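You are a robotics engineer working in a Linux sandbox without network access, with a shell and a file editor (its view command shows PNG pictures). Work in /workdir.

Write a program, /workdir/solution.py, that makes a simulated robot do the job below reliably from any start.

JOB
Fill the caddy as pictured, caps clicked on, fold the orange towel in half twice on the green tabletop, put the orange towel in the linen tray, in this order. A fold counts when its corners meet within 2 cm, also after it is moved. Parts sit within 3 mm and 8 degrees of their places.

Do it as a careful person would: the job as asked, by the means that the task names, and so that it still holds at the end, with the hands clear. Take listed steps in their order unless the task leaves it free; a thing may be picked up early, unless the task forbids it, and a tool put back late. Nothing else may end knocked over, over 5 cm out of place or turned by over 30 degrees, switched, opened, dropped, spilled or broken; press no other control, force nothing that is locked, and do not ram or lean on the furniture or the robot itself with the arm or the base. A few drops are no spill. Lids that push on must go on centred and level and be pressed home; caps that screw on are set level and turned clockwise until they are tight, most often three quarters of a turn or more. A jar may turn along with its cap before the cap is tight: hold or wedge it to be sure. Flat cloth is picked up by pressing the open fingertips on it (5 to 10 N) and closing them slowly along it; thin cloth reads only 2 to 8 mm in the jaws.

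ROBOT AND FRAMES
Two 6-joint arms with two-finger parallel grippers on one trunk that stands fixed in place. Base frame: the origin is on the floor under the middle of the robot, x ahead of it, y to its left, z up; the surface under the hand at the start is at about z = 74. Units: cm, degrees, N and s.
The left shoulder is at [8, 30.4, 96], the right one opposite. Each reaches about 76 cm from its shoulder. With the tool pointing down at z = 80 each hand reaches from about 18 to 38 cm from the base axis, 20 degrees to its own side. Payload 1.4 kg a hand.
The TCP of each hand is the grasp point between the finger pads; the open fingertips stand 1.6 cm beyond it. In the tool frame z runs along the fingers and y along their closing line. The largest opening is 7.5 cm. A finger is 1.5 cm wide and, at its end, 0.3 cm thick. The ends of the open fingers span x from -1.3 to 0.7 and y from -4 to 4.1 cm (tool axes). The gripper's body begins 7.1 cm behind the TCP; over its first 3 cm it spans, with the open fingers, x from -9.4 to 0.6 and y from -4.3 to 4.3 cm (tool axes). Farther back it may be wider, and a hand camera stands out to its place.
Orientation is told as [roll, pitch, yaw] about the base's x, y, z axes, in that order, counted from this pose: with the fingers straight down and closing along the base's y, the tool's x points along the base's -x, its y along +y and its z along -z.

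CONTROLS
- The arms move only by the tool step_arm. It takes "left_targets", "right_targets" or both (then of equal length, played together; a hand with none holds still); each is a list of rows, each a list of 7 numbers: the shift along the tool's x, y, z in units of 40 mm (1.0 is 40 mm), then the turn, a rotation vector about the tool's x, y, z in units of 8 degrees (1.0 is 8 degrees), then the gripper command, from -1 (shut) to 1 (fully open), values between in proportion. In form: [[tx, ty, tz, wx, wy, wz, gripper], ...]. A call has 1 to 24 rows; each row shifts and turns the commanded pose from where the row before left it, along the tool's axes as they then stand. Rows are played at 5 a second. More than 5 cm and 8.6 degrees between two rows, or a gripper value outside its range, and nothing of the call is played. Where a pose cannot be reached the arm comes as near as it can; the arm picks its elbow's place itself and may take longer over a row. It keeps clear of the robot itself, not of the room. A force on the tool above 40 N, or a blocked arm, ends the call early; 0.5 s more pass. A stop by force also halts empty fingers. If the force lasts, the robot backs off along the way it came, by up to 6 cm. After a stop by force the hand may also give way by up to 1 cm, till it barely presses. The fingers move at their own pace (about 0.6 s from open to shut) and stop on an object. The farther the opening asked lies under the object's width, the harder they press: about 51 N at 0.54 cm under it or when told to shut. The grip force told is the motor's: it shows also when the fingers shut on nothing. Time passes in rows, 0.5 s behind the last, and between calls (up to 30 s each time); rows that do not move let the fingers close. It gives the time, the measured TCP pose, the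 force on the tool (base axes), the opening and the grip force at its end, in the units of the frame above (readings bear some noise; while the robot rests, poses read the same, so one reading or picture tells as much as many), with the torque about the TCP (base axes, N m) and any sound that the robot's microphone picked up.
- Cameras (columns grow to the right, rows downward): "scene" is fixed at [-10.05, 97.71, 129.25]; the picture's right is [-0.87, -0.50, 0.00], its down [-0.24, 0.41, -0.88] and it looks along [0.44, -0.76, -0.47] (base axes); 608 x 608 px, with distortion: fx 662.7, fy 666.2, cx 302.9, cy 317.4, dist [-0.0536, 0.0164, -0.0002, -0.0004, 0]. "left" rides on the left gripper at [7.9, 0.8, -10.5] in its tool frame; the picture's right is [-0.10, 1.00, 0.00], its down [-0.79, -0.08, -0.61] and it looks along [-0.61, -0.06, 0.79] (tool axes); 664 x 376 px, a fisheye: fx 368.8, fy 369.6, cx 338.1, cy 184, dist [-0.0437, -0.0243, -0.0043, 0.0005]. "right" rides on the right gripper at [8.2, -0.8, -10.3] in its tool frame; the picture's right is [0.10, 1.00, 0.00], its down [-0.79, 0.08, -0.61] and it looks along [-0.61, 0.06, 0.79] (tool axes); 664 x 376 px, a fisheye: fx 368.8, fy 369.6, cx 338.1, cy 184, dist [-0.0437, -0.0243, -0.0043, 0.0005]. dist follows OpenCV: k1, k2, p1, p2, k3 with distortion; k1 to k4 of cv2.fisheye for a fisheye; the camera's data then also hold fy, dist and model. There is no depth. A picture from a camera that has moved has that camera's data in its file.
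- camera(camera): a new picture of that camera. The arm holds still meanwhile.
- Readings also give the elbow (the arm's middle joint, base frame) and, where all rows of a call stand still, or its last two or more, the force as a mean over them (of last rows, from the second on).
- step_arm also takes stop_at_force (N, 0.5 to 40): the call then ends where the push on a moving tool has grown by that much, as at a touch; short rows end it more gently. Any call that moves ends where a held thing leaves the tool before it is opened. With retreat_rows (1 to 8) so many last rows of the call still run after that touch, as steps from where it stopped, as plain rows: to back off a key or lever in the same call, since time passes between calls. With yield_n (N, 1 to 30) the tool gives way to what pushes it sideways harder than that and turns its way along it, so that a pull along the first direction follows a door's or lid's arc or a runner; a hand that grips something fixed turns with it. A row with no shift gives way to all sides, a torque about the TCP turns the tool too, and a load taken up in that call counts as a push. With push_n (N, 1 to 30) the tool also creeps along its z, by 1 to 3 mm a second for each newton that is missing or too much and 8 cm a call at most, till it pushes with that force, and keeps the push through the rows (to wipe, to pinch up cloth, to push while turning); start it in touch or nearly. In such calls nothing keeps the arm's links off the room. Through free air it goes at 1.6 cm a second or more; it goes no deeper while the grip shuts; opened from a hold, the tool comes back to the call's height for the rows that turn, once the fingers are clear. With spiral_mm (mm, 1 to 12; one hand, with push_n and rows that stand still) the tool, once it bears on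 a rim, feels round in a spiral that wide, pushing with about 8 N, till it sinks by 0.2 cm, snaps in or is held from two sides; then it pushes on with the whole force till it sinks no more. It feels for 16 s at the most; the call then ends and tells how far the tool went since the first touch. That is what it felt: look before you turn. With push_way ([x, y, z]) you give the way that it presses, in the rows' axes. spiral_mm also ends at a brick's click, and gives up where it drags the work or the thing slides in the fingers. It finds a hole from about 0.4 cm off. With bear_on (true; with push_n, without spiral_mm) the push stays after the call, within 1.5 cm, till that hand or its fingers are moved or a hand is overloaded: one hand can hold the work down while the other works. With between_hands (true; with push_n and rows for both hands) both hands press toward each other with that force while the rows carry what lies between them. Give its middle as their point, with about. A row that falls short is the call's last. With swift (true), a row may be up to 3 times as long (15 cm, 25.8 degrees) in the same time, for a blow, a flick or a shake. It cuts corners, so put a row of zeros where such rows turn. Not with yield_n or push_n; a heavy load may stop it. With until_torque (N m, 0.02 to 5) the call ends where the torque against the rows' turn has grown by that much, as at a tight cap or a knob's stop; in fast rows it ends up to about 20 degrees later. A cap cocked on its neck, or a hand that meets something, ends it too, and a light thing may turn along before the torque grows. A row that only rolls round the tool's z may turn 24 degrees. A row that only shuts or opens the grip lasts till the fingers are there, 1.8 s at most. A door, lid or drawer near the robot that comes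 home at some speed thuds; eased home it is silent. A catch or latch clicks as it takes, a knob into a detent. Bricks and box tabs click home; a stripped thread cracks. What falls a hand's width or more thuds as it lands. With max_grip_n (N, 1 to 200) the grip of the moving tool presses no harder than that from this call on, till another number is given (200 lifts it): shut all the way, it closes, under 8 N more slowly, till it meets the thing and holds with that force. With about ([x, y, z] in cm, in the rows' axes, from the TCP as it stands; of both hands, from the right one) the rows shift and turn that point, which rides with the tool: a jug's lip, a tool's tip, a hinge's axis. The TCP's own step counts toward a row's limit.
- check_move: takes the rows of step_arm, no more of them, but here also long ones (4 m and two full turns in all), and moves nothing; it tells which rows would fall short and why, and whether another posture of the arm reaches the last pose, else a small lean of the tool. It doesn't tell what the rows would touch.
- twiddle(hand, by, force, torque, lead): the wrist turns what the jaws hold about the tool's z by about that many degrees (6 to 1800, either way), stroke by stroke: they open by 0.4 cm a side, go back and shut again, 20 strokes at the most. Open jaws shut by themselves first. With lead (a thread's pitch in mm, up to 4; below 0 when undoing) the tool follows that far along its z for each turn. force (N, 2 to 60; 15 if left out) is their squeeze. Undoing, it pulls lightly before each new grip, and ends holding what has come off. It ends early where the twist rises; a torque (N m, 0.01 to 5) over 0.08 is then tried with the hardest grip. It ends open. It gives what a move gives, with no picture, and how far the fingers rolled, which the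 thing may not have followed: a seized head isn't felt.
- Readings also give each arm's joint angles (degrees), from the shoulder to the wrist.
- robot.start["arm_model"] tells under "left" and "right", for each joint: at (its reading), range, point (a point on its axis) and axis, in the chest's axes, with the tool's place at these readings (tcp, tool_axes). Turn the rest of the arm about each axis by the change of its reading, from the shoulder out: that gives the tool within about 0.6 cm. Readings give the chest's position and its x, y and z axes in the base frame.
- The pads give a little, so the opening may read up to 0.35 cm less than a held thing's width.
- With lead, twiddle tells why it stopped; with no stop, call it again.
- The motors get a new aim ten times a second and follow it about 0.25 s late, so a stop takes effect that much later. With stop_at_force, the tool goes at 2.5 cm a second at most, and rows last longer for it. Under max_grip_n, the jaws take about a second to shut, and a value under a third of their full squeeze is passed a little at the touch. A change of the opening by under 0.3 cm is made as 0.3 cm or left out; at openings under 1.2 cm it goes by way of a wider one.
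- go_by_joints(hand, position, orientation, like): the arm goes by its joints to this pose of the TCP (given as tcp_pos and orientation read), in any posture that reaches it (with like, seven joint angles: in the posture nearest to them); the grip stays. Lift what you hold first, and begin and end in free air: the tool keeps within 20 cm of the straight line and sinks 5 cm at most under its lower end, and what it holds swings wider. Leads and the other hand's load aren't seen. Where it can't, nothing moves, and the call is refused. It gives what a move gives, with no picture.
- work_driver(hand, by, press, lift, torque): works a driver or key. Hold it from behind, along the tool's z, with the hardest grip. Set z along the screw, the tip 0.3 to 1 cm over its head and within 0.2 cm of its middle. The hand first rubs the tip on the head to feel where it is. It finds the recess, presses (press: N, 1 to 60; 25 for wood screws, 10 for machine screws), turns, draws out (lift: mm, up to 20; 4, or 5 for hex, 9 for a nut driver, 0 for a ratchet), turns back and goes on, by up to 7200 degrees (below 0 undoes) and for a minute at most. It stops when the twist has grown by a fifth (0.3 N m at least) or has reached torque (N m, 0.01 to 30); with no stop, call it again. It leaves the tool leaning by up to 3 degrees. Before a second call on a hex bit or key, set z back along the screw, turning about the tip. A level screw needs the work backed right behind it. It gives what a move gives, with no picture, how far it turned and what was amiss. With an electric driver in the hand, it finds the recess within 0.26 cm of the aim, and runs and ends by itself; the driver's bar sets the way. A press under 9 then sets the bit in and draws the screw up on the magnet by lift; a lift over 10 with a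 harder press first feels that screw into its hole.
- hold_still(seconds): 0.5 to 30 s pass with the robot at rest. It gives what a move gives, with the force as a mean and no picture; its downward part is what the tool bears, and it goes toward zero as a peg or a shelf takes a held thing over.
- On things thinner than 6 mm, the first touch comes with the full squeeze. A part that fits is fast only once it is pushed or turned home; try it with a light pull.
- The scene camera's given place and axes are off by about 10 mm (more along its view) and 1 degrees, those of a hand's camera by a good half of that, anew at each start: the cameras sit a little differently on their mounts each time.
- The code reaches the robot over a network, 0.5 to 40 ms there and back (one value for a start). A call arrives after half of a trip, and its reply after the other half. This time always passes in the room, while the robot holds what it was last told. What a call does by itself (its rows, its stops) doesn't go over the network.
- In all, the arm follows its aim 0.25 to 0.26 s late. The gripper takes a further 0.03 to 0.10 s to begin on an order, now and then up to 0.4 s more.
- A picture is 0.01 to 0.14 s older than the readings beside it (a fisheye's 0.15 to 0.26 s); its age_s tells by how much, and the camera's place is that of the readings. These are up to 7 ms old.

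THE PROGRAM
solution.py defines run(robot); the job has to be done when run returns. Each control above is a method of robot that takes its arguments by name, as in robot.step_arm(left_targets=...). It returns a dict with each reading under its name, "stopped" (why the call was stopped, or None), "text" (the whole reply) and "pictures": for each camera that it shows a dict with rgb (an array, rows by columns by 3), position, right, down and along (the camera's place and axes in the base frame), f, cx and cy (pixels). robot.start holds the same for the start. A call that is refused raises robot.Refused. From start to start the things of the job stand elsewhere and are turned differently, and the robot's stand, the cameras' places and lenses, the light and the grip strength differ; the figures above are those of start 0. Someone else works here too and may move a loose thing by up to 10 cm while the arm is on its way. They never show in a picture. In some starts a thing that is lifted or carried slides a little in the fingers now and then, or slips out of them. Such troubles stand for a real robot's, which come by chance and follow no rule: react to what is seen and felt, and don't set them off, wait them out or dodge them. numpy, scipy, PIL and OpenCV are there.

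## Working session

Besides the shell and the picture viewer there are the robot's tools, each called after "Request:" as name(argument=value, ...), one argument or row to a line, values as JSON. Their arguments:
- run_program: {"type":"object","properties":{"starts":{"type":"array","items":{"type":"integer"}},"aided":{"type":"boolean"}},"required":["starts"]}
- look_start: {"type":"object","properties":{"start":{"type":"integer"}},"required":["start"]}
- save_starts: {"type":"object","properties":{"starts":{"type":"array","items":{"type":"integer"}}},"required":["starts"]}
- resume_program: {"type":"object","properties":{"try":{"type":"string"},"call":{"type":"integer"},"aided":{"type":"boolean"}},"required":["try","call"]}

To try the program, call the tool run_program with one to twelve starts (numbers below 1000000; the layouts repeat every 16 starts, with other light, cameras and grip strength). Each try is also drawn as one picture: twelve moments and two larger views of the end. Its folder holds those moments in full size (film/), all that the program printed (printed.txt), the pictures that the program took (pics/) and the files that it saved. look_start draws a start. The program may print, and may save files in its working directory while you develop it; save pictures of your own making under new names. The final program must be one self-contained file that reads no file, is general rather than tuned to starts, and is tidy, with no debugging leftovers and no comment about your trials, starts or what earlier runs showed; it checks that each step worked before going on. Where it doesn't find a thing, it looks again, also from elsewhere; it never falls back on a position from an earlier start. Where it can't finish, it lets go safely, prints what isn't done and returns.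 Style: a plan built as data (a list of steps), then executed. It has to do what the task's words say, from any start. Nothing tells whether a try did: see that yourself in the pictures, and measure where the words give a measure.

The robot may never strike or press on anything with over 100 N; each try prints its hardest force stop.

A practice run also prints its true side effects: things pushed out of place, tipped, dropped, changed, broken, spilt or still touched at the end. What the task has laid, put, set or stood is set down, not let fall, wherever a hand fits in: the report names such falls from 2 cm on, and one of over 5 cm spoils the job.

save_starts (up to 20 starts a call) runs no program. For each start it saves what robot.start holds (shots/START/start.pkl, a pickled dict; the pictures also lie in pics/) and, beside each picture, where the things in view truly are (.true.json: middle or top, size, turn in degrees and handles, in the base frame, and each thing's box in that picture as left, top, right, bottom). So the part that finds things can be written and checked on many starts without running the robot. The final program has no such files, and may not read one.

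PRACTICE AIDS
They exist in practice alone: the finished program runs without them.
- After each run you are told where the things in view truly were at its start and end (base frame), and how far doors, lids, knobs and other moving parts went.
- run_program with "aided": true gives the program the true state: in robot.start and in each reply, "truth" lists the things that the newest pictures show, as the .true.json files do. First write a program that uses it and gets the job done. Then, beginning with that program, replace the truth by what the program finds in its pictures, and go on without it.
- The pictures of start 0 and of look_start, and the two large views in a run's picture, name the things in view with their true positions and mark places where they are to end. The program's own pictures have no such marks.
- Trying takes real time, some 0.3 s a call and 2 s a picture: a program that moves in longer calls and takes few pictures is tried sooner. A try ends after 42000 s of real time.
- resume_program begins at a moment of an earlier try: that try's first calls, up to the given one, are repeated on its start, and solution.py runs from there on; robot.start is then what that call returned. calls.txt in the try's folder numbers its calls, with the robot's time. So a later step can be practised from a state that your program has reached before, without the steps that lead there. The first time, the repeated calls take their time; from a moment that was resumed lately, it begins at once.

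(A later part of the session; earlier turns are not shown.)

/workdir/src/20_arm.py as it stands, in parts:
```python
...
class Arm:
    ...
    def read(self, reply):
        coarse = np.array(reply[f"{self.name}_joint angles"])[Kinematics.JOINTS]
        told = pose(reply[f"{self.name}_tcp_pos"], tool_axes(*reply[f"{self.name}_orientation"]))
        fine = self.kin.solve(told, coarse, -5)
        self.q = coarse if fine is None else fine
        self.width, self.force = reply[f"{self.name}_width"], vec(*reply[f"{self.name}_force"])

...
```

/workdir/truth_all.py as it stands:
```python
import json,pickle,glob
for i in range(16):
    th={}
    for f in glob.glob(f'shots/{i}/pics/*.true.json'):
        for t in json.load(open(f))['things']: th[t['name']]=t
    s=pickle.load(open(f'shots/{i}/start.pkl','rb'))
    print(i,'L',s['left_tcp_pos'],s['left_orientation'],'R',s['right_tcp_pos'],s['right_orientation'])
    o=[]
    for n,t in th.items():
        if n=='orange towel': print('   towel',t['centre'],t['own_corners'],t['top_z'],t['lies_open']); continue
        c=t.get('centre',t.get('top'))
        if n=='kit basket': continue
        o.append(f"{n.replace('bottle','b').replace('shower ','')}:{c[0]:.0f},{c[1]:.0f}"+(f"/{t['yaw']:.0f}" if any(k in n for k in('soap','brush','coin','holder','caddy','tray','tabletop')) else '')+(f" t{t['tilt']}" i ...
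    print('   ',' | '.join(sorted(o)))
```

```bash
cd /workdir && cat src/60_parts.py; cat dev/mont.py dev/vt.py dev/b2.py; nproc; free -g
```

```text
# ---------------------------------------------------------------- filling the caddy

SURVEY = [(36, 28, 96, 0, 0), (22, 46, 98, 0, 0), (23, 14, 98, 0, 0), (30, 40, 98, 0, 80), (30, 22, 98, 0, -70),
          (28, 22, 98, 0, 95), (40, 50, 97, 0, 0), (42, 8, 97, 0, 0), (24, 54, 98, 5, 35), (30, 46, 98, 0, -95),
          (26, 4, 98, 5, -30), (24, 30, 100, 10, 0)]
PARK = {"left": (30, 44, 99, -10, 0), "right": (28, -33, 100, -10, 0)}
PECKS = [(0, 0), (0, 0.12), (0, -0.12), (0.25, 0), (-0.25, 0), (0, 0.25), (0, -0.25)]

# A seat: what goes in, onto what and where, how it is taken, how far below the rim it ends, the point of its
# bottom that goes in first with the lean (degrees about x and y) that makes it lowest, and whether it clicks.
Seat = namedtuple("Seat", "thing base at grip depth toe lean clicks", defaults=((0, 0, 0), (0, 0, 0), False))


def station(x, y, z, pitch, yaw):
    return pose((x, y, z), tool_axes(0, pitch, yaw))


class Filler:
    """Takes the loose parts with the left hand and seats them."""

    def __init__(self, rig, scene):
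        self.rig, self.scene, self.arm = rig, scene, rig.left
        self.seat = self.thing = self.base = self.hold = self.home = None

    def look(self, wanted=None):
        view = self.scene.look(self.arm)
        for thing in self.scene.held_by(self.arm):
            if not self.is_holding():
                raise Trouble(f"the {thing.name} has left the fingers")
            self.scene.measure_held(view, thing)
        return self.scene.update(view, wanted)

    def is_holding(self):
        return self.arm.width > max(0.07, self.hold.width - 0.6) and self.arm.width < self.hold.width + 0.35

    def survey(self, least=3):
        """Look over the table from one place after another until all things are found."""
        for count, place in enumerate(SURVEY, 1):
            self.rig.travel(self.arm, station(*place), 95.0, WIDEST)
            self.look()
            if count >= least and all(thing.found for thing in self.scene.things.values()):
                return

    def fill(self, seat):
        """Seat a part, starting over when it was moved, has slipped or does not go in."""
        self.seat, self.thing, self.base = seat, self.scene.things[seat.thing], self.scene.things[seat.base]
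        tried = []
        for _ in range(6):
            if not (self.thing.found and self.base.found):
                self.survey(1)
            if not (self.thing.found and self.base.found):
                raise Trouble(f"the {self.thing.name} is not to be found")
            try:
                self.take(tried)
                self.bring()
                self.insert()
                if seat.clicks:
                    self.press()
                self.release(self.base, pose(seat.at))
                self.check()
                return
            except Trouble as trouble:
                print(f"{self.thing.name}: {trouble}")
                self.recover()
        raise Trouble(f"the {self.thing.name} would not go into its place")

    def take(self, tried):
        """Close in on the thing, looking at each stage, grip it and lift it."""
        rig, scene, arm, thing, grip = self.rig, self.scene, self.arm, self.thing, self.seat.grip
        hold = self.hold = choose_hold(scene, arm, thing, grip, self.base, self.base.pose() @ pose(self.seat.at), tried)
        planned = thing.pose()
        tried.append((planned @ hold.pick)[:3, :3])
        _, pitch, yaw = tool_angles(tried[-1])
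        rig.travel(arm, vantage(scene, arm, apply(planned, (0, 0, thing.height / 2)), CRUISE, pitch, yaw), CRUISE, WIDEST)
        for stage, rise in enumerate((thing.height - grip.height + 2.2, 0.0, 0.0)):
            if not self.spots(thing) and (stage < 2 or not thing.found):
                raise Trouble("it does not show where it was")
            drift = difference(thing.pose(), planned)
            if norm(drift[:3]) > 1.2 or norm(drift[3:]) > 0.2:
                tried.clear()
                raise Trouble("it has been moved")
            target = shifted(thing.pose() @ hold.pick, rise * UP)
            if stage == 0:
                rig.travel(arm, target, CRUISE, hold.opening)
            elif stage == 1:
                rig.move(arm, target, 1.0, rest=2)
            else:
                rig.trim(arm, target, within=0.12)
        rig.set_jaws([arm], 0.0, rest=5, max_grip_n=grip.force)
        note("took", arm.width, vec(*hold.gaps), tool_angles(arm.pose()[:3, :3]), tool_angles((self.base.pose() @ hold.place)[:3, :3]), apply(inverse(arm.pose()), thing.pose()[:3, 3]) - inverse(hold.pick)[:3, 3])
        if not self.is_holding():
            raise Trouble("the fingers missed it")
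        self.home = thing.holder, thing.offset, thing.pose()
        offset = inverse(arm.pose()) @ thing.pose()
        offset[1, 3] -= apply(offset, (0, 0, grip.height))[1]
        thing.put_on(arm, offset)
        rig.move(arm, shifted(arm.pose(), 3 * UP), 1.0, rest=2)
        self.look()

    def spots(self, thing):
        """Look, and tell whether the thing showed."""
        if thing.holder is None or thing.holder.name == "coin holder":
            return (thing.holder or thing) in self.look(thing.holder or thing)
        view = self.scene.look(self.arm)
        unmasked = copy.copy(view)
        unmasked.labels = view.labels.copy()
        self.scene.update(view)
        unmasked.pose = view.pose
        return self.scene.measure_seated(unmasked, thing)

    def lift(self, level=CRUISE):
        now = self.arm.pose()
        if now[2, 3] < level - 0.5:
            self.rig.move(self.arm, self.rig.raised(self.arm, now, level), 2.5)

    def carrying_level(self):
        return max(CRUISE, CRUISE - 2.5 + self.arm.pose()[2, 3] - self.thing.pose()[2, 3])

    def hand_for(self, shift, leaning=0.0):
        """The hand's pose with the thing in its seat, but for a shift of its toe and a share of its lean."""
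        toe, upright = vec(*self.seat.toe), (self.hold.place @ inverse(self.hold.pick))[:3, :3]
        leant = pose(toe + self.seat.at + shift, rot(np.radians(self.seat.lean) * leaning)) @ pose(-toe, upright)
        return self.base.pose() @ leant @ inverse(self.thing.offset)

    def foot(self):
        """Where the thing is, from its seat."""
        return apply(inverse(self.base.pose()), self.thing.pose()[:3, 3]) - self.seat.at

    def lower(self, shift, leaning=0.0, step=0.4, rest=0):
        self.rig.creep(self.arm, self.hand_for(shift, leaning), self.thing.offset[:3, 3], step, rest=rest)

    def bring(self):
        self.rig.travel(self.arm, self.hand_for((0, 0, self.seat.depth + 3.0)), self.carrying_level())
        self.look()

    def insert(self):
        """Dip the thing's toe into the seat, draw it against the wall and stand it up.

        Where it meets the rim, lift it, look again and try a little aside.
        """
        arm, rim, way = self.arm, self.seat.depth * UP, np.sign(self.seat.toe)
        probe = max(-0.3, self.seat.depth - 1.5) * UP
        for peck in PECKS:
            aside = vec(*peck, 0)
            self.lower(aside - 0.4 * way + rim + UP, 1, 0.7, rest=2)
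            self.look()
            self.lower(aside - 0.4 * way + rim + 0.35 * UP, 1)
            a = self.foot()
            if way.any():
                stages = [(-0.4, 0.1, 1), (-0.35, 0.45, 1), (-0.1, 0.5, 1), (0.15, 0.5, 1), (0.35, 0.5, 1),
                          (0.35, 0.55, 0.75), (0.3, 0.65, 0.5), (0.25, 0.75, 0.25), (0.15, 0.9, 0)]
                poses = [self.hand_for(aside + slide * way + rim - dip * UP, lean) for slide, dip, lean in stages]
                self.rig.play({arm: arm.along(poses + [self.hand_for(aside + 0.1 * way + probe)])}, rest=2)
            else:
                self.lower(aside + probe, step=0.3, rest=2)
            c = self.foot()
            self.look()
            note("peck", peck, a, c, "seen", self.foot(), round(tilt_of(self.thing.pose()), 1), arm.force)
            if self.foot()[2] < self.seat.depth - 0.6:
                if probe[2] > 0:
                    self.lower(self.foot() * (1, 1, 0) - 0.1 * UP)
                    note("down", self.foot())
                return
            self.lower(aside + rim + 1.8 * UP, step=0.8)
        raise Trouble("it does not go in")

    def press(self):
        """Press straight down, harder and harder, until it clicks."""
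        rig, arm = self.rig, self.arm
        rig.heard, rest = "", arm.here
        rig.set_jaws([arm], 0.0, max_grip_n=45)
        for push in (8, 16, 24, 31, 37):
            rig.play({arm: [rest] * 2}, push=-push * UP, rest=2)
            note("press", push, self.foot(), arm.force, rig.heard)
            if "click" in rig.heard or arm.force[2] > 29:
                break
        rig.play({arm: [rest] * 3})

    def release(self, holder, offset):
        self.rig.set_jaws([self.arm], min(WIDEST, self.arm.width + 0.7), rest=3)
        self.thing.put_on(holder, offset)
        self.lift(self.arm.pose()[2, 3] + 5)
        self.lift()

    def check(self):
        """See that the thing sits in its place."""
        middle = apply(self.thing.pose(), (0, 0, self.thing.height / 2))
        for pitch, yaw in ((-15, 0), (-10, -45), (-10, 45)):
            self.rig.travel(self.arm, vantage(self.scene, self.arm, middle, CRUISE, pitch, yaw), CRUISE, WIDEST)
            if self.spots(self.thing):
                note("check", self.foot(), round(tilt_of(self.thing.pose()), 1))
                self.thing.put_on(self.base, pose(self.seat.at))
                return
        note("check failed")

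    def recover(self):
        """Leave the hand empty and high. What it still holds is set down where it came from."""
        rig, arm, thing = self.rig, self.arm, self.thing
        if thing.holder is arm and self.is_holding():
            holder, offset, place = self.home
            target = place @ inverse(thing.offset)
            rig.travel(arm, shifted(target, 1.5 * UP), self.carrying_level())
            rig.creep(arm, shifted(target, -0.15 * UP))
            self.release(holder, offset)
            return
        if thing.holder is arm:
            thing.lose()
        rig.set_jaws([arm], max(arm.width, self.hold.opening) if self.hold else WIDEST)
        self.lift()


BOTTLE_GRIP = Grip(6.6, PAD, {None: 3.8}, 20, 1.2, -10)
CAP_GRIP = Grip(1.3, PAD, {None: 2.7}, 25, 1.0, -10)
SEATS = [*(Seat(f"{name} bottle", "caddy", (*at, FLOOR), BOTTLE_GRIP, 2.57, (-1.89, 0, 0), (0, -9, 0)) for name, at in RINGS.items()),
         *(Seat(f"{name} cap", f"{name} bottle", (0, 0, COLLAR), CAP_GRIP, 1.16, clicks=True) for name in RINGS),
         Seat("soap", "caddy", (*SOAP_DISH, FLOOR), Grip(1.95, PAD, {0: 5.0, 90: 3.4}, 15, 1.0, -20), 0.87, (-1.7, 2.5, 0), (-5, -8, 0)),
         Seat("brush", "caddy", (*BRUSH_DISH, FLOOR), Grip(1.8, PAD, {0: 6.4, 90: 2.4}, 15, 1.0, -20), 0.87, (-1.2, 3.2, 0), (-4, -10, 0)),
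         Seat("mug", "caddy", (*MUG_RING, FLOOR), Grip(5.6, PAD, {None: 4.85}, 12, 1.2, -20), 1.57, (-2.15, 0, 0), (0, -7, 0)),
         Seat("coin", "caddy", (*SLOT, FLOOR + 1.3), Grip(0.0, PAD + (0, 0, 1.05), {0: 0.2}, 15, 1.0, -15), 1.22)]
import sys,cv2,numpy as np
def mont(files,out,cols=2,scale=1.0,rot=False):
    ims=[]
    for f in files:
        im=cv2.imread(f) if isinstance(f,str) else f
        if rot: im=im[::-1,::-1].copy()
        im=cv2.resize(im,None,fx=scale,fy=scale,interpolation=cv2.INTER_CUBIC if scale>1 else cv2.INTER_AREA)
        if isinstance(f,str): cv2.putText(im,f.split('/')[-1][:-4],(3,12),0,0.4,(0,255,255),1)
        ims.append(im)
    h=max(i.shape[0] for i in ims);w=max(i.shape[1] for i in ims)
    rows=(len(ims)+cols-1)//cols
    M=np.zeros((h*rows,w*cols,3),np.uint8)
    for k,im in enumerate(ims): M[k//cols*h:k//cols*h+im.shape[0],k%cols*w:k%cols*w+im.shape[1]]=im
    cv2.imwrite(out,M)
if __name__=='__main__':
    mont(sys.argv[5:],sys.argv[1],int(sys.argv[2]),float(sys.argv[3]),sys.argv[4]=='r')
import sys,pickle,time
sys.path.insert(0,'/workdir/dev')
import glob
for f in sorted(glob.glob('/workdir/src/[1-8]*.py')): exec(compile(open(f).read(),f,'exec'))
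from mont import mont
np.set_printoptions(suppress=True,linewidth=200,precision=2)
PAL=np.array([[255,0,255],[110,150,110],[255,80,0],[0,200,0],[180,120,255],[0,120,255],[0,255,255],[30,70,120],[255,255,255],[140,140,140],[20,20,20],[0,0,0]],np.uint8)
def labim(v): return PAL[v.labels]
def draw(v,items,zoom=1,crop=None,im=None,edges=False):
    im=np.ascontiguousarray(v.rgb[...,::-1].astype(np.uint8)) if im is None else im
    im=cv2.resize(im,None,fx=zoom,fy=zoom,interpolation=cv2.INTER_CUBIC);allp=[]
    for shape,T in items:
        P,u,n,c=outline(v,shape,T);allp.append(u)
        for x in u: cv2.circle(im,tuple(np.rint(((x+.5)*zoom-.5)*16).astype(int)),int(6+4*min(zoom,3)),(0,0,255),-1,cv2.LINE_AA,4)
        if edges and len(u):
            off,_=v.find_edges(u,n,c,3,True)
            for x in (u+off[:,None]*n)[np.isfinite(off)]: cv2.circle(im,tuple(np.rint(((x+.5)*zoom-.5)*16).astype(int)),14,(255,255,0),-1,cv2.LINE_AA,4)
    if crop is not None:
        c=np.vstack(allp).mean(0) if len(np.vstack(allp)) else v.centre
        im=cv2.getRectSubPix(im,(int(crop[0]*zoom),int(crop[1]*zoom)),tuple(map(float,np.rint(c*zoom))))
    return im[::-1,::-1].copy() if v.fisheye else im
from scipy.spatial import cKDTree
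def calibrate(make,d,free,V,T,prior=None,its=5,dark=False,first=24,minm=60,pw=3.0,others=None):
    """fit dims d[free] of shape make(d) over views V with free poses T"""
    d=dict(d);prior=stiffness(3,10) if prior is None else prior;d0=dict(d);T0=list(T);n=len(free)
    for it in range(its):
        S=make(d);SS=[make({**d,k:d[k]+0.02}) for k in free];H=np.zeros((n,n));g=np.zeros(n);rs=[];fs=[]
        for k,v in enumerate(V):
            ot=others[k] if others else ()
            f=fit_outline(v,S,T[k],prior,ot,reach=first if it==0 else 6,against_dark=dark,centre=T0[k]);T[k]=f.pose;fs.append(f)
            if not f.good(minm,0.4): continue
            P,u,nn,c=outline(v,S,T[k],ot);off,_=v.find_edges(u,nn,c,3,dark);ok=np.abs(off)<1.5;P,u,nn,off,c=P[ok],u[ok],nn[ok],off[ok],c[ok]
            rate=np.stack([np.einsum("ij,ij->i",v.project(P+0.01*a)-u,nn) for a in np.eye(3)],1)/0.01
            D=[]
            for s2 in SS:
                _,u2,n2,c2=outline(v,s2,T[k],ot);dist,j=cKDTree(np.c_[u2,n2*15,c2]).query(np.c_[u,nn*15,c])
                e=np.einsum('ij,ij->i',u2[j]-u,unit(n2[j]+nn));D.append(np.where((np.abs(e)<1.2)&(dist<8),e,0)/0.02)
            J=np.hstack([rate,np.cross(P-T[k][:3,3],rate),np.array(D).T]);A=J.T@J;b=J.T@off
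            A[:6,:6]+=prior*0.6;b[:6]+=0.6*prior@difference(T0[k],T[k]);K=A[6:,:6]@np.linalg.inv(A[:6,:6])
            H+=A[6:,6:]-K@A[:6,6:];g+=b[6:]-K@b[:6];rs.append(off)
        st=np.linalg.solve(H+pw*np.eye(n),g+pw*np.array([d0[k]-d[k] for k in free]))
        for k,x in zip(free,st): d[k]+=x
        if it>=its-2: print({k:round(float(d[k]),3) for k in free},'rms %.3f'%np.concatenate(rs).std(),len(rs))
    return d,fs
exec(open('dev/vt.py').read())
NAMES={'caddy':'shower caddy','blue bottle':'shampoo bottle','green bottle':'shower gel bottle','pink bottle':'conditioner bottle','mug':'tooth mug','blue cap':'blue bottle cap','green cap':'green bottle cap','pink cap':'pink bottle cap','soap':'guest soap','brush':'small nail brush','coin holder':'token holder','coin':'shower coin'}
class Fake:
    def __init__(s,start): s.start=start
    def camera(s,camera): return s.p
def replay(fn,show=None,order=None):
    start,L=pickle.load(open(fn,'rb'));rb=Fake(start);rig=Rig(rb);sc=Scene(rig);tr={};ims=[]
    for p in [start]+L:
        for t in p.get('truth',[]): tr[t['name']]=t
    for p in ([L[i] for i in order] if order else L):
        arm=rig.left if p['arm']=='left' else rig.right;st=p['state'];arm.travelled=norm(arm.q-st['q']);arm.q,arm.way,arm.width=st['q'],st['way'],st['width'];rb.p=p
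        t0=time.time();v=sc.look(arm);seen=sc.survey(v)
        print(arm.name,'%.1fs'%(time.time()-t0),' '.join('%s%s'%(t.name,np.r_[t.spot[:2]-tr[NAMES[t.name]]['centre'][:2],[wrap(t.spot[2]-tr[NAMES[t.name]]['yaw']-(0 if t.name=='soap' and 0 else 90),180)] if t.period else []].round(1).tolist()) for t in sc.things.values() if t in seen and NAMES[t.name] in tr))
        ims.append(draw(v,[(t.shape,t.pose()) for t in sc.things.values() if t.found]))
    print('missing',[t.name for t in sc.things.values() if not t.found],'\nerr',rig.left.errors[:15],'\n',rig.right.errors[:15])
    if show: mont(ims,show,2,1)
    return sc
if __name__=='__main__': replay(sys.argv[1],'v/a.png',[3,4,5,6,7,0])
2
               total        used        free      shared  buff/cache   available
Mem:               3           0           3           0           0           3
Swap:              0           0           0
```

View /workdir/start0/pics/000_scene.png

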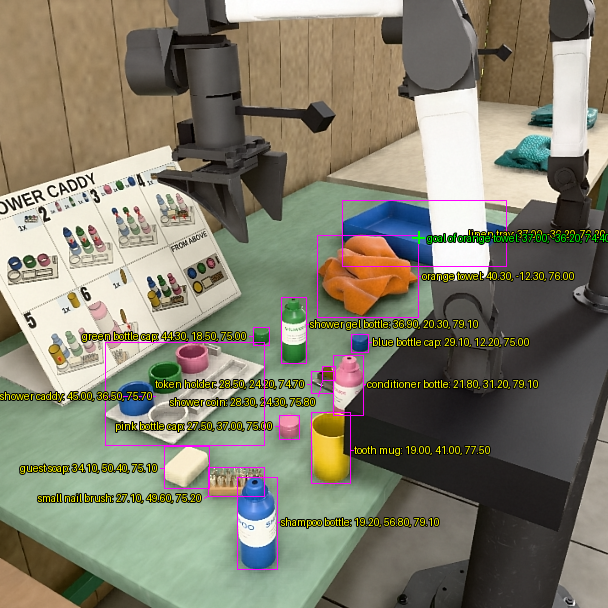

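```bash
cd /workdir && ls runs | tail -8; grep -v "stops so far" runs/014_start25/printed.txt | cut -c1-220 | head -60; echo; ls runs/014_start25 | head -5; ls runs/014_start25/*.jpg | wc -l; python3 dev/mont.py v/a.png 3 0.7 n runs/014_start25/o0{00,01,02,03,04,05,06,07,16,17,18,19}.jpg
```

```text
008_start7
009_start16
010_start17
011_start23
012_start23
013_start24
014_start25
014_start32
  [7] blue bottle
  [10] took 3.64 [4.14 3.05] [  0.09 -30.32  10.57] [ -0.   -30.    -0.07] [-0.16  0.02 -0.17]
  [14] peck (0, 0) [ 0.28 -0.15  3.08] [-0.38  0.07  0.62] seen [0.02 0.06 0.68] 1.3 [-1.5 -0.3  0.9]
  [14] down [-0.33  0.05  0.11]
  [15] check [-0.26  0.06  0.14] 1.1
  [15] TRUE rel [3.2 7.2 4.2] 0 caddy [59.9 31.5 75.7]
  [15] green bottle
green bottle: it does not show where it was
green bottle: it does not show where it was
green bottle: it does not show where it was
green bottle: it does not show where it was
green bottle: it does not show where it was
green bottle: it does not show where it was
TROUBLE the green bottle would not go into its place
  [26] pink bottle
  [29] took 3.64 [4.14 1.66] [  0.47 -29.55 -21.24] [  0.   -30.     0.11] [-0.2  -0.01 -0.01]
  [33] peck (0, 0) [0.07 0.02 3.01] [-0.39  0.03  0.59] seen [-0.11 -0.11  0.54] 1.6 [-7.4  0.9 -2. ]
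  [33] down [ 0.12 -0.23 -0.27]
  [34] check [-0.35 -0.04  0.2 ] 0.6
  [34] TRUE rel [ 3.4 -5.2  4.2] 0 caddy [59.8 31.5 75.7]
  [34] blue cap
blue cap: it has been moved
  [39] took 2.62 [2.77 6.77] [  0.5  -35.43  18.54] [  0.   -35.    -0.12] [-0.06  0.04  0.06]
  [43] peck (0, 0) [0.03 0.04 1.59] [0.75 0.2  1.24] seen [0.75 0.2  1.23] 2.1 [5.8 1.  7.7]
  [45] peck (0, 0.12) [0.   0.23 1.11] [1.06 0.09 1.13] seen [1.05 0.09 1.14] 2.2 [5.4 0.7 5.3]
  [47] peck (0, -0.12) [-0.07 -0.24  1.35] [1.13 0.02 1.16] seen [1.08 0.03 1.18] 2.5 [6.1 1.5 2.9]
  [49] peck (0.25, 0) [ 0.24 -0.05  1.14] [1.03 0.05 1.18] seen [1.03 0.05 1.18] 2.1 [5.  1.2 5.8]
  [51] peck (-0.25, 0) [-0.43 -0.35  1.45] [0.12 0.15 0.7 ] seen [0.12 0.15 0.7 ] 1.7 [4.6 0.3 0.6]
  [53] peck (0, 0.25) [-0.37  0.12  0.94] [0.04 0.24 0.17] seen [0.04 0.24 0.17] 0.6 [-0.8 -0.8  3.7]
  [53] press 8 [-0.34  0.19 -0.08] [-6.8 -0.8  7.3] 
  [53] REPLY t 223.3 {'heard': 'snap'} None
  [53] press 16 [-0.62  0.09 -0.49] [-2.4 -0.8 13.5] 
  [53] press 24 [-0.88 -0.04 -0.75] [-3.4 -0.4 23.3] 
  [53] press 31 [-1.15 -0.01 -1.53] [ 3.8 -0.1 28. ] 
  [53] press 37 [-1.28 -0.07 -1.68] [-4.6 -0.9 30.9] 
  [54] check [ 0.02  0.02 -0.02] 0.4
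  [54] TRUE rel [0. 0. 5.] 0 caddy [59.9 31.5 75.7]
  [54] green cap
  [57] took 2.62 [3.59 7.46] [ -0.3  -25.22  10.42] [  0.   -25.    -0.08] [0.07 0.19 0.02]
  [61] peck (0, 0) [-0.09  0.06  1.66] [ 0.28  0.07 -0.04] seen [ 0.3   0.03 -0.02] 0.5 [0.3 0.2 2.4]
  [61] press 8 [ 0.22  0.15 -0.16] [-1.7  0.  11.2] 
  [61] press 16 [ 0.03  0.16 -0.35] [-1.   0.  11.2] 
  [61] REPLY t 262.9 {'heard': 'snap'} None
  [61] press 24 [-0.15  0.02 -0.49] [ 1.5 -0.1 18.9] 
  [61] press 31 [-0.63 -0.03 -1.11] [ 0.4  0.9 24.2] 
  [61] press 37 [-0.7  -0.06 -1.16] [ 1.4  1.4 30.1] 
  [62] check [ 0.16  0.   -0.13] 0.6
  [62] TRUE rel [0. 0. 5.] 0 caddy [59.9 31.5 75.7]
  [62] pink cap
  [65] took 2.58 [3.44 3.07] [  0.28 -34.49  19.82] [ -0.   -35.    -0.04] [-0.27  0.14 -0.07]
  [69] peck (0, 0) [ 0.01 -0.01  1.27] [ 0.47 -0.1   0.13] seen [ 0.47 -0.09  0.13] 1.1 [ 4.1 -0.3  4.3]
  [69] press 8 [-0.06 -0.03 -0.27] [4.5 0.3 9. ] 
  [69] REPLY t 298.7 {'heard': 'snap'} None
  [69] press 16 [-0.27  0.03 -0.46] [-4.5  0.7 15.4] 
  [69] press 24 [-0.65  0.01 -0.94] [-2.7  1.  21.2] 
  [69] press 31 [-0.91  0.06 -1.59] [ 3.2 -0.4 28.7] 
pink cap: stopped in row 4 (left hand): the arm was blocked; the commanded pose is now the measured one
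pink cap: it does not show where it was
TROUBLE the left hand cannot reach [30. 46. 98.]
  [79] soap

calls.txt
film
film.png
o000.jpg
o001.jpg
118
```

View /workdir/v/a.png

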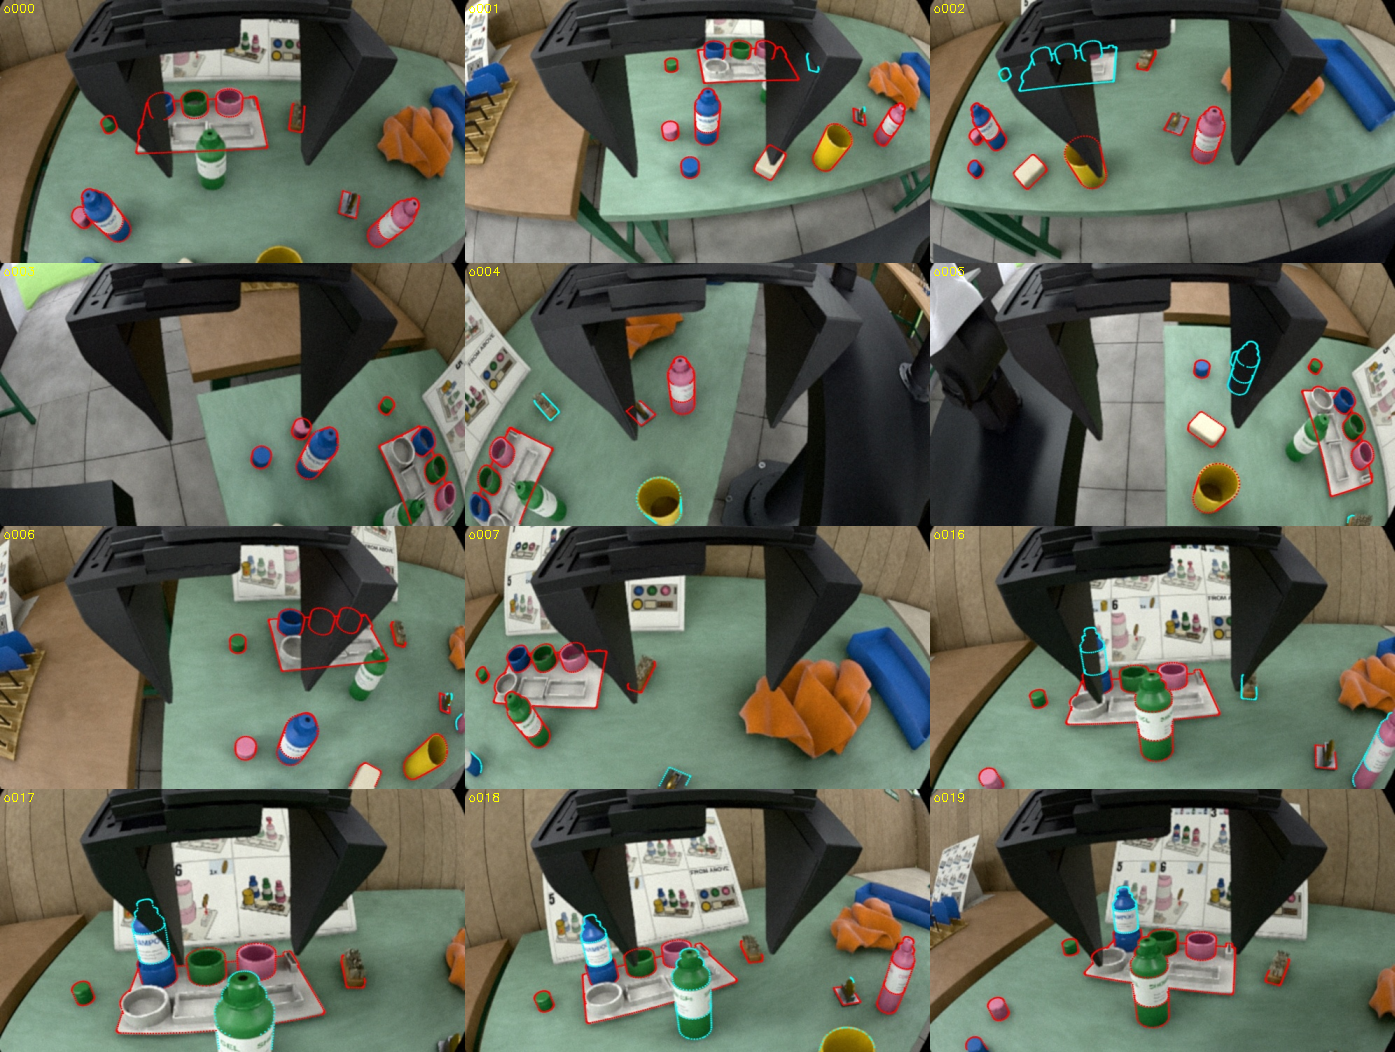

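```bash
cd /workdir && grep -n "go_by_joints\|stopped\|refus" -i runs/014_start25/calls.txt | cut -c1-260 | head -30; wc -l runs/014_start25/calls.txt; grep -v "stops so far" runs/014_start25/printed.txt | cut -c1-260 | sed -n 60,100p
```

```text
1:1 0.8 s go_by_joints
2:2 1.6 s go_by_joints
216:216 303.9 s go_by_joints
374 runs/014_start25/calls.txt
  [79] soap
  [82] took 0.03 [3.05 0.4 ] [ -1.3  -23.22  48.88] [  0.   -20.    -0.56] [ 1.85  1.06 -0.37]
soap: the fingers missed it
soap: it has been moved
  [86] took 0.0 [3.02 0.4 ] [ -2.48 -22.91  67.64] [  0.   -20.    -0.52] [ 1.7  1.7 -0.3]
soap: the fingers missed it
soap: it has been moved
  [90] took 4.93 [2.75 0.4 ] [ -1.01 -22.05  81.37] [ -0.   -20.    -0.53] [ 0.62  0.38 -1.06]
  [94] peck (0, 0) [1.94 0.07 4.03] [2.46 1.55 3.22] seen [2.38 1.56 3.18] 5.5 [-9.3 -0.9  2.1]
  [96] peck (0, 0.12) [1.03 0.02 3.09] [1.91 1.61 2.97] seen [1.92 1.6  2.91] 5.5 [-4.1  0.2  3.8]
  [98] peck (0, -0.12) [ 0.89 -0.15  2.11] [2.04 1.51 2.88] seen [2.02 1.51 2.83] 5.3 [-7.1 -0.8  2.7]
  [100] peck (0.25, 0) [1.17 0.05 2.04] [1.89 1.77 2.7 ] seen [1.88 1.79 2.66] 5.1 [-10.3  -1.5   2.9]
  [102] peck (-0.25, 0) [ 0.45 -0.03  2.14] [1.23 2.22 2.41] seen [1.2  2.23 2.38] 5.0 [-8.3 -0.2  2.3]
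  [104] peck (0, 0.25) [ 0.85 -0.02  2.17] [1.38 2.   2.44] seen [1.33 2.   2.42] 4.0 [-9.4 -0.7  4.1]
  [106] peck (0, -0.25) [ 0.5  -0.38  2.13] [1.12 1.13 2.26] seen [1.09 1.13 2.23] 3.4 [-10.1  -1.7   3.4]
soap: it does not go in
  [109] took 0.0 [2.15 1.44] [ -2.58 -12.15  25.94] [ -8.   -15.    89.45] [ 1.62 -6.98 -0.67]
soap: the fingers missed it
TROUBLE the soap would not go into its place
  [109] brush
brush: it does not show where it was
brush: it does not show where it was
brush: it does not show where it was
brush: it does not show where it was
brush: it does not show where it was
brush: it does not show where it was
TROUBLE the brush would not go into its place
  [116] mug
mug: it does not show where it was
Traceback (most recent call last):
  File "solution.py", line 1454, in run
    try: F.fill(seat);note('TRUE rel',tru(seat.thing)-tru(seat.base),TRUTH.get(NAMES[seat.thing],{}).get('tilt'),'caddy',tru('caddy'))
         ~~~~~~^^^^^^
  File "solution.py", line 1238, in fill
    self.take(tried)
    ~~~~~~~~~^^^^^^^
  File "solution.py", line 1258, in take
    rig.travel(arm, vantage(scene, arm, apply(planned, (0, 0, thing.height / 2)), CRUISE, pitch, yaw), CRUISE, WIDEST)
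    ~~~~~~~~~~^^^^^^^^^^^^^^^^^^^^^^^^^^^^^^^^^^^^^^^^^^^^^^^^^^^^^^^^^^^^^^^^^^^^^^^^^^^^^^^^^^^^^^^^^^^^^^^^^^^^^^^^
  File "solution.py", line 412, in travel
    self.play({arm: path}, opening, rest=rest)
```

```bash
cd /workdir && grep -v "stops so far" runs/014_start32/printed.txt | cut -c1-220 | head -30; grep "REPLY" runs/014_start25/printed.txt | grep -v "'heard'" | cut -c1-420 | awk 'NR<=2 || /stopped in/' | head; python3 truth_all.py | head -60
```

```text
Traceback (most recent call last):
  File "solution.py", line 1451, in run
    F.survey()
    ~~~~~~~~^^
  File "solution.py", line 1223, in survey
    self.rig.travel(self.arm, station(*place), 95.0, WIDEST)
    ~~~~~~~~~~~~~~~^^^^^^^^^^^^^^^^^^^^^^^^^^^^^^^^^^^^^^^^^
  File "solution.py", line 409, in travel
    path += arm.swing(over, path[-1] if path else None)
            ~~~~~~~~~^^^^^^^^^^^^^^^^^^^^^^^^^^^^^^^^^^
  File "solution.py", line 281, in swing
    raise Trouble(f"the {self.name} hand cannot reach {T[:3, 3].round(1)}")
<run_path>.Trouble: the left hand cannot reach [30. 46. 98.]

During handling of the above exception, another exception occurred:

Traceback (most recent call last):
  File "solution.py", line 1456, in run
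    finally: dump()
             ~~~~^^
  File "solution.py", line 1443, in dump
    def dump(): pickle.dump(SNAPS,open('snaps.pkl','wb'))
                ~~~~~~~~~~~^^^^^^^^^^^^^^^^^^^^^^^^^^^^^^
_pickle.PicklingError: Can't pickle <class '<run_path>.Kinematics'>: import of module '<run_path>' failed
  [69] REPLY t 303.2 {'stops so far': 1, 'stopped in row 4 (left hand)': 'the arm was blocked; the commanded pose is now the measured one'} stopped in row 4 (left hand): the arm was blocked; the commanded pose is now the measured one
  [69] REPLY t 303.9 {'stops so far': 1} None
  [69] REPLY t 316.1 {'stops so far': '2, the hardest at 120 N', 'stopped in row 2 (left hand)': 'the force on the tool passed its limit at 120 N (the readings are from after the stop); the commanded pose is now the measured one'} stopped in row 2 (left hand): the force on the tool passed its limit at 120 N (the readings are from after the stop); the commanded pose is now the measured one
0 L [31.52, 36.66, 102.96] [0.6, -0.5, -0.9] R [30.78, -30.03, 102.96] [-0.9, -0.9, 0.9]
   towel [40.3, -12.3, 76.0] [[39.9, -6.4, 74.2], [48.2, -20.5, 74.3], [40.5, -25.2, 75.0], [33.3, 2.5, 74.3]] 79.9 0.26
    blue b cap:29,12 | caddy:45,36/-90 | coin:28,24/-100 t10 | conditioner b:22,31 | gel b:37,20 | green b cap:44,18 | green tabletop:47,-1/90 z74.0 | guest soap:34,50/-88 | linen tray:37,-36/-98 | pink b cap:28,37 | shampoo b:19,57 | small nail brush:27,50/32 | token holder:28,24/-100 | tooth mug:19,41
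1 L [27.55, 28.39, 100.77] [0.3, -0.1, -0.1] R [27.29, -1.69, 95.84] [-0.3, -0.3, 0.3]
   towel [41.3, -12.2, 76.1] [[37.8, -7.5, 74.2], [52.2, -15.1, 74.3], [48.3, -23.4, 74.8], [29.3, -4.9, 74.3]] 80.3 0.26
    blue b cap:22,11 | caddy:50,36/-90 | coin:33,28/-115 t10 | conditioner b:29,45 | gel b:41,54 | green b cap:39,44 | green tabletop:52,-1/90 z74.0 | guest soap:22,43/-174 | pink b cap:54,19 | shampoo b:28,36 | small nail brush:29,56/31 | token holder:33,28/-115 | tooth mug:33,11
2 L [34.98, 18.59, 95.92] [0.5, -0.4, 0.0] R [32.16, -9.04, 95.87] [-0.2, -0.4, 0.4]
   towel [43.0, -15.5, 76.2] [[39.0, -11.4, 74.2], [54.1, -17.4, 74.3], [50.9, -25.7, 75.2], [30.7, -9.9, 74.3]] 80.4 0.25
    blue b cap:34,43 | caddy:50,26/-90 | coin:45,12/-110 t10 | conditioner b:24,22 | gel b:42,-1 | green b cap:36,17 | green tabletop:52,-11/90 z74.0 | guest soap:34,8/158 | leaflet:71,22 | pink b cap:28,29 | shampoo b:30,37 | small nail brush:38,32/124 | token holder:46,12/-110 | tooth mug:32,50
3 L [28.63, 17.3, 98.49] [0.3, -0.2, -0.3] R [31.19, -11.89, 95.9] [0.1, -0.2, 0.4]
   towel [49.4, -18.9, 76.1] [[45.7, -14.4, 74.2], [60.3, -21.5, 74.3], [56.8, -29.7, 74.9], [37.4, -12.3, 74.3]] 80.2 0.25
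    blue b cap:22,32 | caddy:50,26/-90 | coin:31,18/-92 t10 | conditioner b:23,6 | gel b:31,25 | green b cap:22,27 | green tabletop:52,-11/90 z74.0 | guest soap:31,37/-88 | linen tray:37,-48/-92 | pink b cap:33,11 | shampoo b:38,28 | small nail brush:21,41/-54 | token holder:31,18/-92 | tooth mug:50,48
4 L [35.35, 17.36, 95.89] [-0.3, 0.1, -0.2] R [30.95, -12.28, 95.91] [0.8, 0.0, 0.2]
   towel [44.5, -6.0, 76.1] [[42.2, -0.8, 74.2], [54.1, -11.9, 74.3], [48.3, -18.4, 74.7], [35.1, 3.6, 74.3]] 80.9 0.25
    blue b cap:48,16 | caddy:55,32/-90 | coin:51,10/-77 t10 | conditioner b:30,26 | gel b:33,45 | green b cap:40,39 | green tabletop:57,-6/90 z74.0 | guest soap:32,8/63 | linen tray:51,-46/-71 | pink b cap:36,20 | shampoo b:28,18 | small nail brush:46,48/119 | token holder:51,10/-77 | tooth mug:30,38
5 L [18.16, 53.48, 98.87] [1.1, 0.4, 0.5] R [27.18, -0.28, 95.91] [0.7, 0.2, 0.4]
   towel [50.1, -6.4, 76.1] [[49.3, -0.8, 74.2], [58.5, -14.3, 74.3], [51.1, -19.2, 75.3], [43.6, 4.9, 74.3]] 80.3 0.26
    blue b cap:49,57 | coin:42,29/-113 t10 | conditioner b:43,18 | gel b:40,39 | green b cap:35,31 | green tabletop:57,4/90 z74.0 | guest soap:34,63/-150 | linen tray:40,-38/-92 | pink b cap:30,40 | shampoo b:41,49 | small nail brush:27,22/-50 | token holder:43,29/-113 | tooth mug:33,52
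6 L [25.05, 10.44, 101.13] [-0.6, 0.3, -0.3] R [32.02, -9.09, 95.91] [0.6, 0.1, 0.2]
   towel [48.7, -17.5, 76.1] [[46.1, -12.3, 74.2], [58.8, -22.5, 74.3], [53.4, -29.6, 75.1], [37.9, -8.0, 74.3]] 80.2 0.25
    blue b cap:36,14 | caddy:50,22/-90 | coin:27,7/-86 t10 | conditioner b:34,22 | gel b:28,-0 | green b cap:36,33 | guest soap:30,38/-67 | leaflet:70,11 | pink b cap:45,0 | shampoo b:25,28 | small nail brush:26,16/-87 | token holder:27,7/-86 | tooth mug:46,38
7 L [35.31, 18.04, 95.89] [0.3, -0.5, -0.1] R [26.84, -5.61, 98.14] [0.1, -0.4, 0.2]
   towel [54.8, -13.9, 76.1] [[54.0, -8.1, 74.2], [63.0, -21.8, 74.3], [55.5, -26.9, 75.0], [47.4, -3.0, 74.3]] 80.1 0.25
    blue b cap:35,15 | caddy:60,26/-90 | coin:50,6/-66 t10 | conditioner b:42,34 | gel b:34,44 | green b cap:50,35 | green tabletop:62,-11/90 z74.0 | guest soap:44,20/107 | pink b cap:52,-0 | shampoo b:32,37 | small nail brush:48,43/-40 | token holder:51,6/-66 | tooth mug:37,25
8 L [33.82, 20.7, 98.03] [0.3, -0.4, 0.0] R [27.01, -2.64, 95.8] [-0.1, 0.4, 0.4]
   towel [51.4, -10.7, 76.1] [[48.0, -6.0, 74.2], [62.2, -13.9, 74.3], [58.1, -21.9, 75.0], [38.0, -2.1, 74.3]] 80.4 0.25
    blue b cap:43,50 | caddy:55,32/-90 | coin:43,13/-114 t10 | conditioner b:34,29 | gel b:23,18 | green b cap:37,51 | green tabletop:57,-6/90 z74.0 | guest soap:30,36/-139 | pink b cap:32,16 | shampoo b:35,7 | small nail brush:41,34/108 | token holder:43,13/-114 | tooth mug:29,47
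9 L [28.75, 16.43, 99.11] [0.2, 1.1, -0.1] R [26.89, -3.93, 95.91] [0.6, 0.1, 0.3]
   towel [52.8, -15.2, 76.1] [[53.4, -9.4, 74.2], [59.2, -24.7, 74.3], [51.0, -27.8, 75.4], [49.1, -2.6, 74.3]] 80.0 0.25
    blue b cap:34,47 | caddy:60,32/-90 | coin:41,10/-120 t10 | conditioner b:36,6 | gel b:48,30 | green b cap:60,49 | green tabletop:62,-6/90 z74.0 | guest soap:33,34/139 | pink b cap:41,50 | shampoo b:40,44 | small nail brush:60,14/-20 | token holder:42,10/-120 | tooth mug:33,24
10 L [28.05, 56.98, 95.98] [0.9, 0.0, 0.2] R [26.67, -4.96, 95.92] [0.5, 0.3, 0.3]
   towel [48.4, -9.9, 76.1] [[48.3, -4.1, 74.2], [55.8, -18.5, 74.3], [48.0, -22.5, 75.4], [42.1, 5.3, 74.3]] 80.3 0.26
    blue b cap:47,60 | caddy:60,36/-90 | coin:34,15/-91 t10 | conditioner b:34,22 | gel b:36,39 | green b cap:45,29 | green tabletop:62,-1/90 z74.0 | guest soap:46,39/-144 | pink b cap:44,10 | shampoo b:44,16 | small nail brush:35,50/8 | token holder:34,15/-91 | tooth mug:48,50
11 L [32.06, 23.01, 99.82] [-0.5, -0.2, 0.1] R [26.9, -5.0, 95.85] [-0.1, -0.3, 0.2]
   towel [47.4, -17.4, 76.1] [[45.8, -11.9, 74.2], [56.9, -23.9, 74.3], [50.2, -29.9, 75.2], [38.7, -7.2, 74.3]] 80.3 0.26
    blue b cap:59,9 | caddy:60,32/-90 | coin:52,10/-72 t10 | conditioner b:52,47 | gel b:33,52 | green b cap:45,10 | green tabletop:62,-6/90 z74.0 | guest soap:36,43/121 | pink b cap:32,33 | shampoo b:30,26 | small nail brush:44,23/-88 | token holder:53,10/-72 | tooth mug:40,32
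12 L [31.8, 10.34, 95.97] [0.3, -0.4, -0.3] R [34.72, -18.87, 95.87] [-0.3, -0.2, 0.2]
   towel [40.5, -23.9, 76.1] [[37.6, -18.9, 74.2], [50.9, -28.2, 74.3], [46.0, -35.7, 75.1], [27.9, -13.4, 74.3]] 80.1 0.26
    blue b cap:22,24 | caddy:50,22/-90 | coin:47,2/-109 t10 | conditioner b:23,44 | gel b:22,31 | green b cap:25,17 | green tabletop:52,-16/90 z74.0 | guest soap:30,36/-178 | leaflet:71,19 | pink b cap:53,41 | shampoo b:28,-6 | small nail brush:37,-1/174 | token holder:47,2/-109 | tooth mug:36,24
13 L [31.52, 28.55, 95.96] [0.3, -0.5, 0.0] R [27.09, -2.33, 95.88] [0.6, 0.2, 0.4]
   towel [49.5, -11.0, 76.0] [[45.7, -6.5, 74.2], [60.5, -13.2, 74.3], [57.0, -21.7, 74.6], [37.1, -4.6, 74.3]] 80.1 0.26
    blue b cap:27,36 | caddy:55,36/-90 | coin:38,24/-57 t10 | conditioner b:37,51 | gel b:47,10 | green b cap:30,30 | green tabletop:57,-1/90 z74.0 | guest soap:37,33/-106 | linen tray:43,-33/-92 | pink b cap:34,45 | shampoo b:37,59 | small nail brush:45,52/-83 | token holder:38,25/-57 | tooth mug:36,10
14 L [36.91, 30.25, 95.87] [0.5, 0.1, -0.7] R [27.16, 0.54, 97.9] [0.3, 0.3, 0.4]
   towel [45.5, -6.3, 76.1] [[43.7, -0.8, 74.2], [54.9, -12.7, 74.3], [48.3, -18.8, 75.2], [37.2, 3.9, 74.3]] 80.3 0.26
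    blue b cap:23,54 | caddy:45,36/-90 | coin:28,15/-54 t10 | conditioner b:28,46 | gel b:35,35 | green b cap:27,40 | green tabletop:47,-1/90 z74.0 | guest soap:26,34/-32 | leaflet:67,34 | pink b cap:35,26 | shampoo b:21,9 | small nail brush:27,24/-105 | token holder:28,15/-54 | tooth mug:43,57
15 L [27.15, 19.32, 102.79] [-0.6, 0.1, 0.0] R [25.83, -8.43, 99.28] [0.5, 0.2, 0.2]
   towel [44.2, -14.5, 76.1] [[42.1, -9.2, 74.2], [54.1, -20.2, 74.3], [48.1, -26.5, 75.5], [35.1, -5.1, 74.3]] 80.3 0.25
    blue b cap:29,12 | caddy:50,32/-90 | coin:37,20/-89 t10 | conditioner b:40,50 | gel b:27,47 | green b cap:52,3 | green tabletop:52,-6/90 z74.0 | guest soap:27,4/-59 | pink b cap:36,14 | shampoo b:39,38 | small nail brush:26,24/-86 | token holder:38,20/-89 | tooth mug:30,37
```

```bash
cd /workdir && python3 dev/mont.py v/a.png 3 0.7 n runs/014_start32/o00[0-8].jpg
```

```text
(no output)
```

View /workdir/v/a.png

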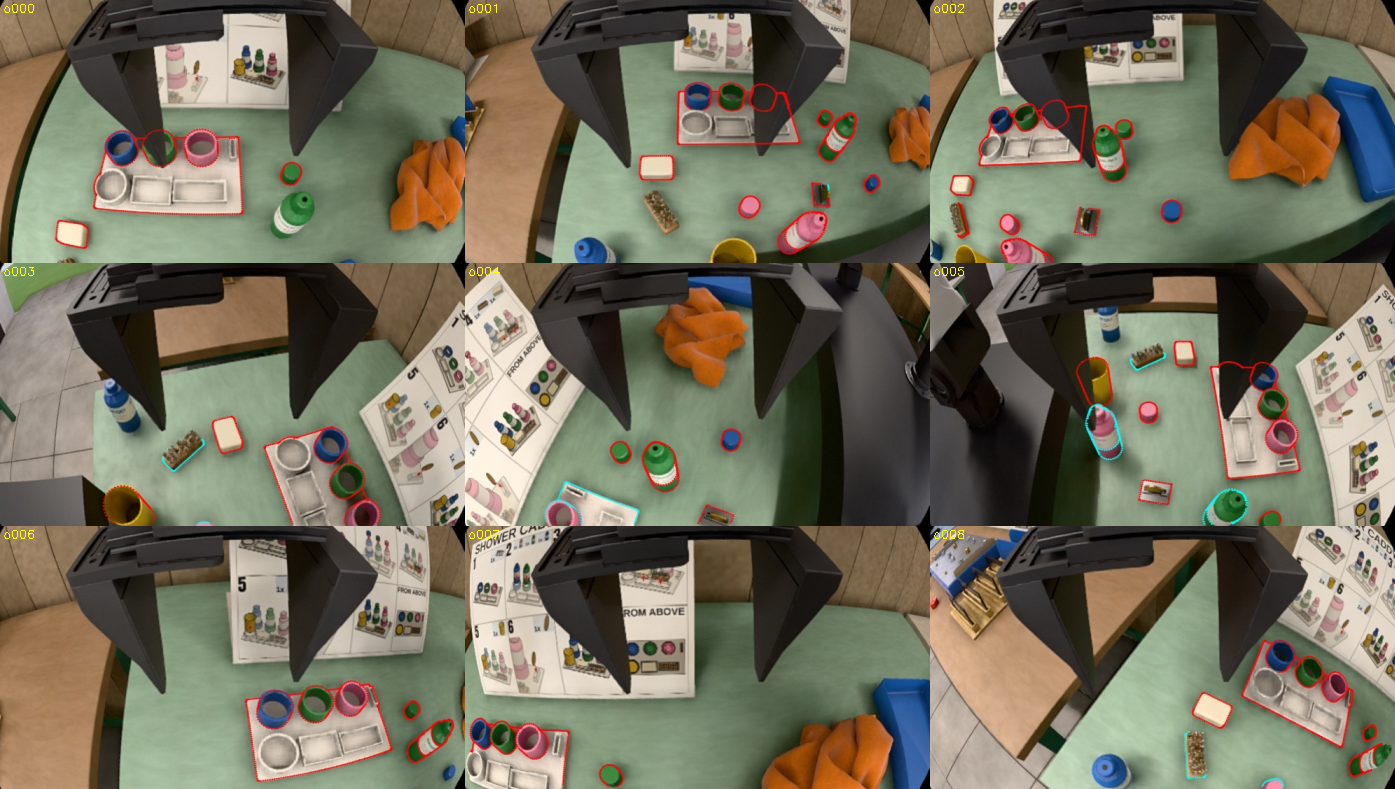

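```bash
cd /workdir && ls runs/014_start32/pics | head -20; cat runs/014_start32/pics/$(ls runs/014_start32/pics | grep json | sed -n 5p) | cut -c1-900; cat > dev/rp.py <<'E'
exec(open('/workdir/dev/vt.py').read())
import json,os
NAMES={'caddy':'shower caddy','blue bottle':'shampoo bottle','green bottle':'shower gel bottle','pink bottle':'conditioner bottle','mug':'tooth mug','blue cap':'blue bottle cap','green cap':'green bottle cap','pink cap':'pink bottle cap','soap':'guest soap','brush':'small nail brush','coin holder':'token holder','coin':'shower coin'}
def note(*a): print(' ',*a)
class Fake:
    def __init__(s,start): s.start=start
    def camera(s,camera): return {'pictures':{camera:s.p}}
def loadpic(f):
    p=json.load(open(f[:-4]+'.json'));p['rgb']=cv2.imread(f)[...,::-1];return p
E
```

```text
000_left.json
000_left.png
000_right.json
000_right.png
000_scene.json
000_scene.png
005_left.json
005_left.png
008_left.json
008_left.png
010_left.json
010_left.png
013_left.json
013_left.png
017_left.json
017_left.png
021_left.json
021_left.png
024_left.json
024_left.png
{"position": [14.49, 47.21, 108.49], "right": [0.0906, 0.9952, 0.0344], "down": [0.7754, -0.0922, 0.6247], "along": [0.625, -0.03, -0.7801], "f": 368.8, "cx": 338.1, "cy": 184.0, "fy": 369.6, "dist": [-0.0437, -0.0243, -0.0043, 0.0005], "model": "fisheye", "age_s": 0.175}
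```

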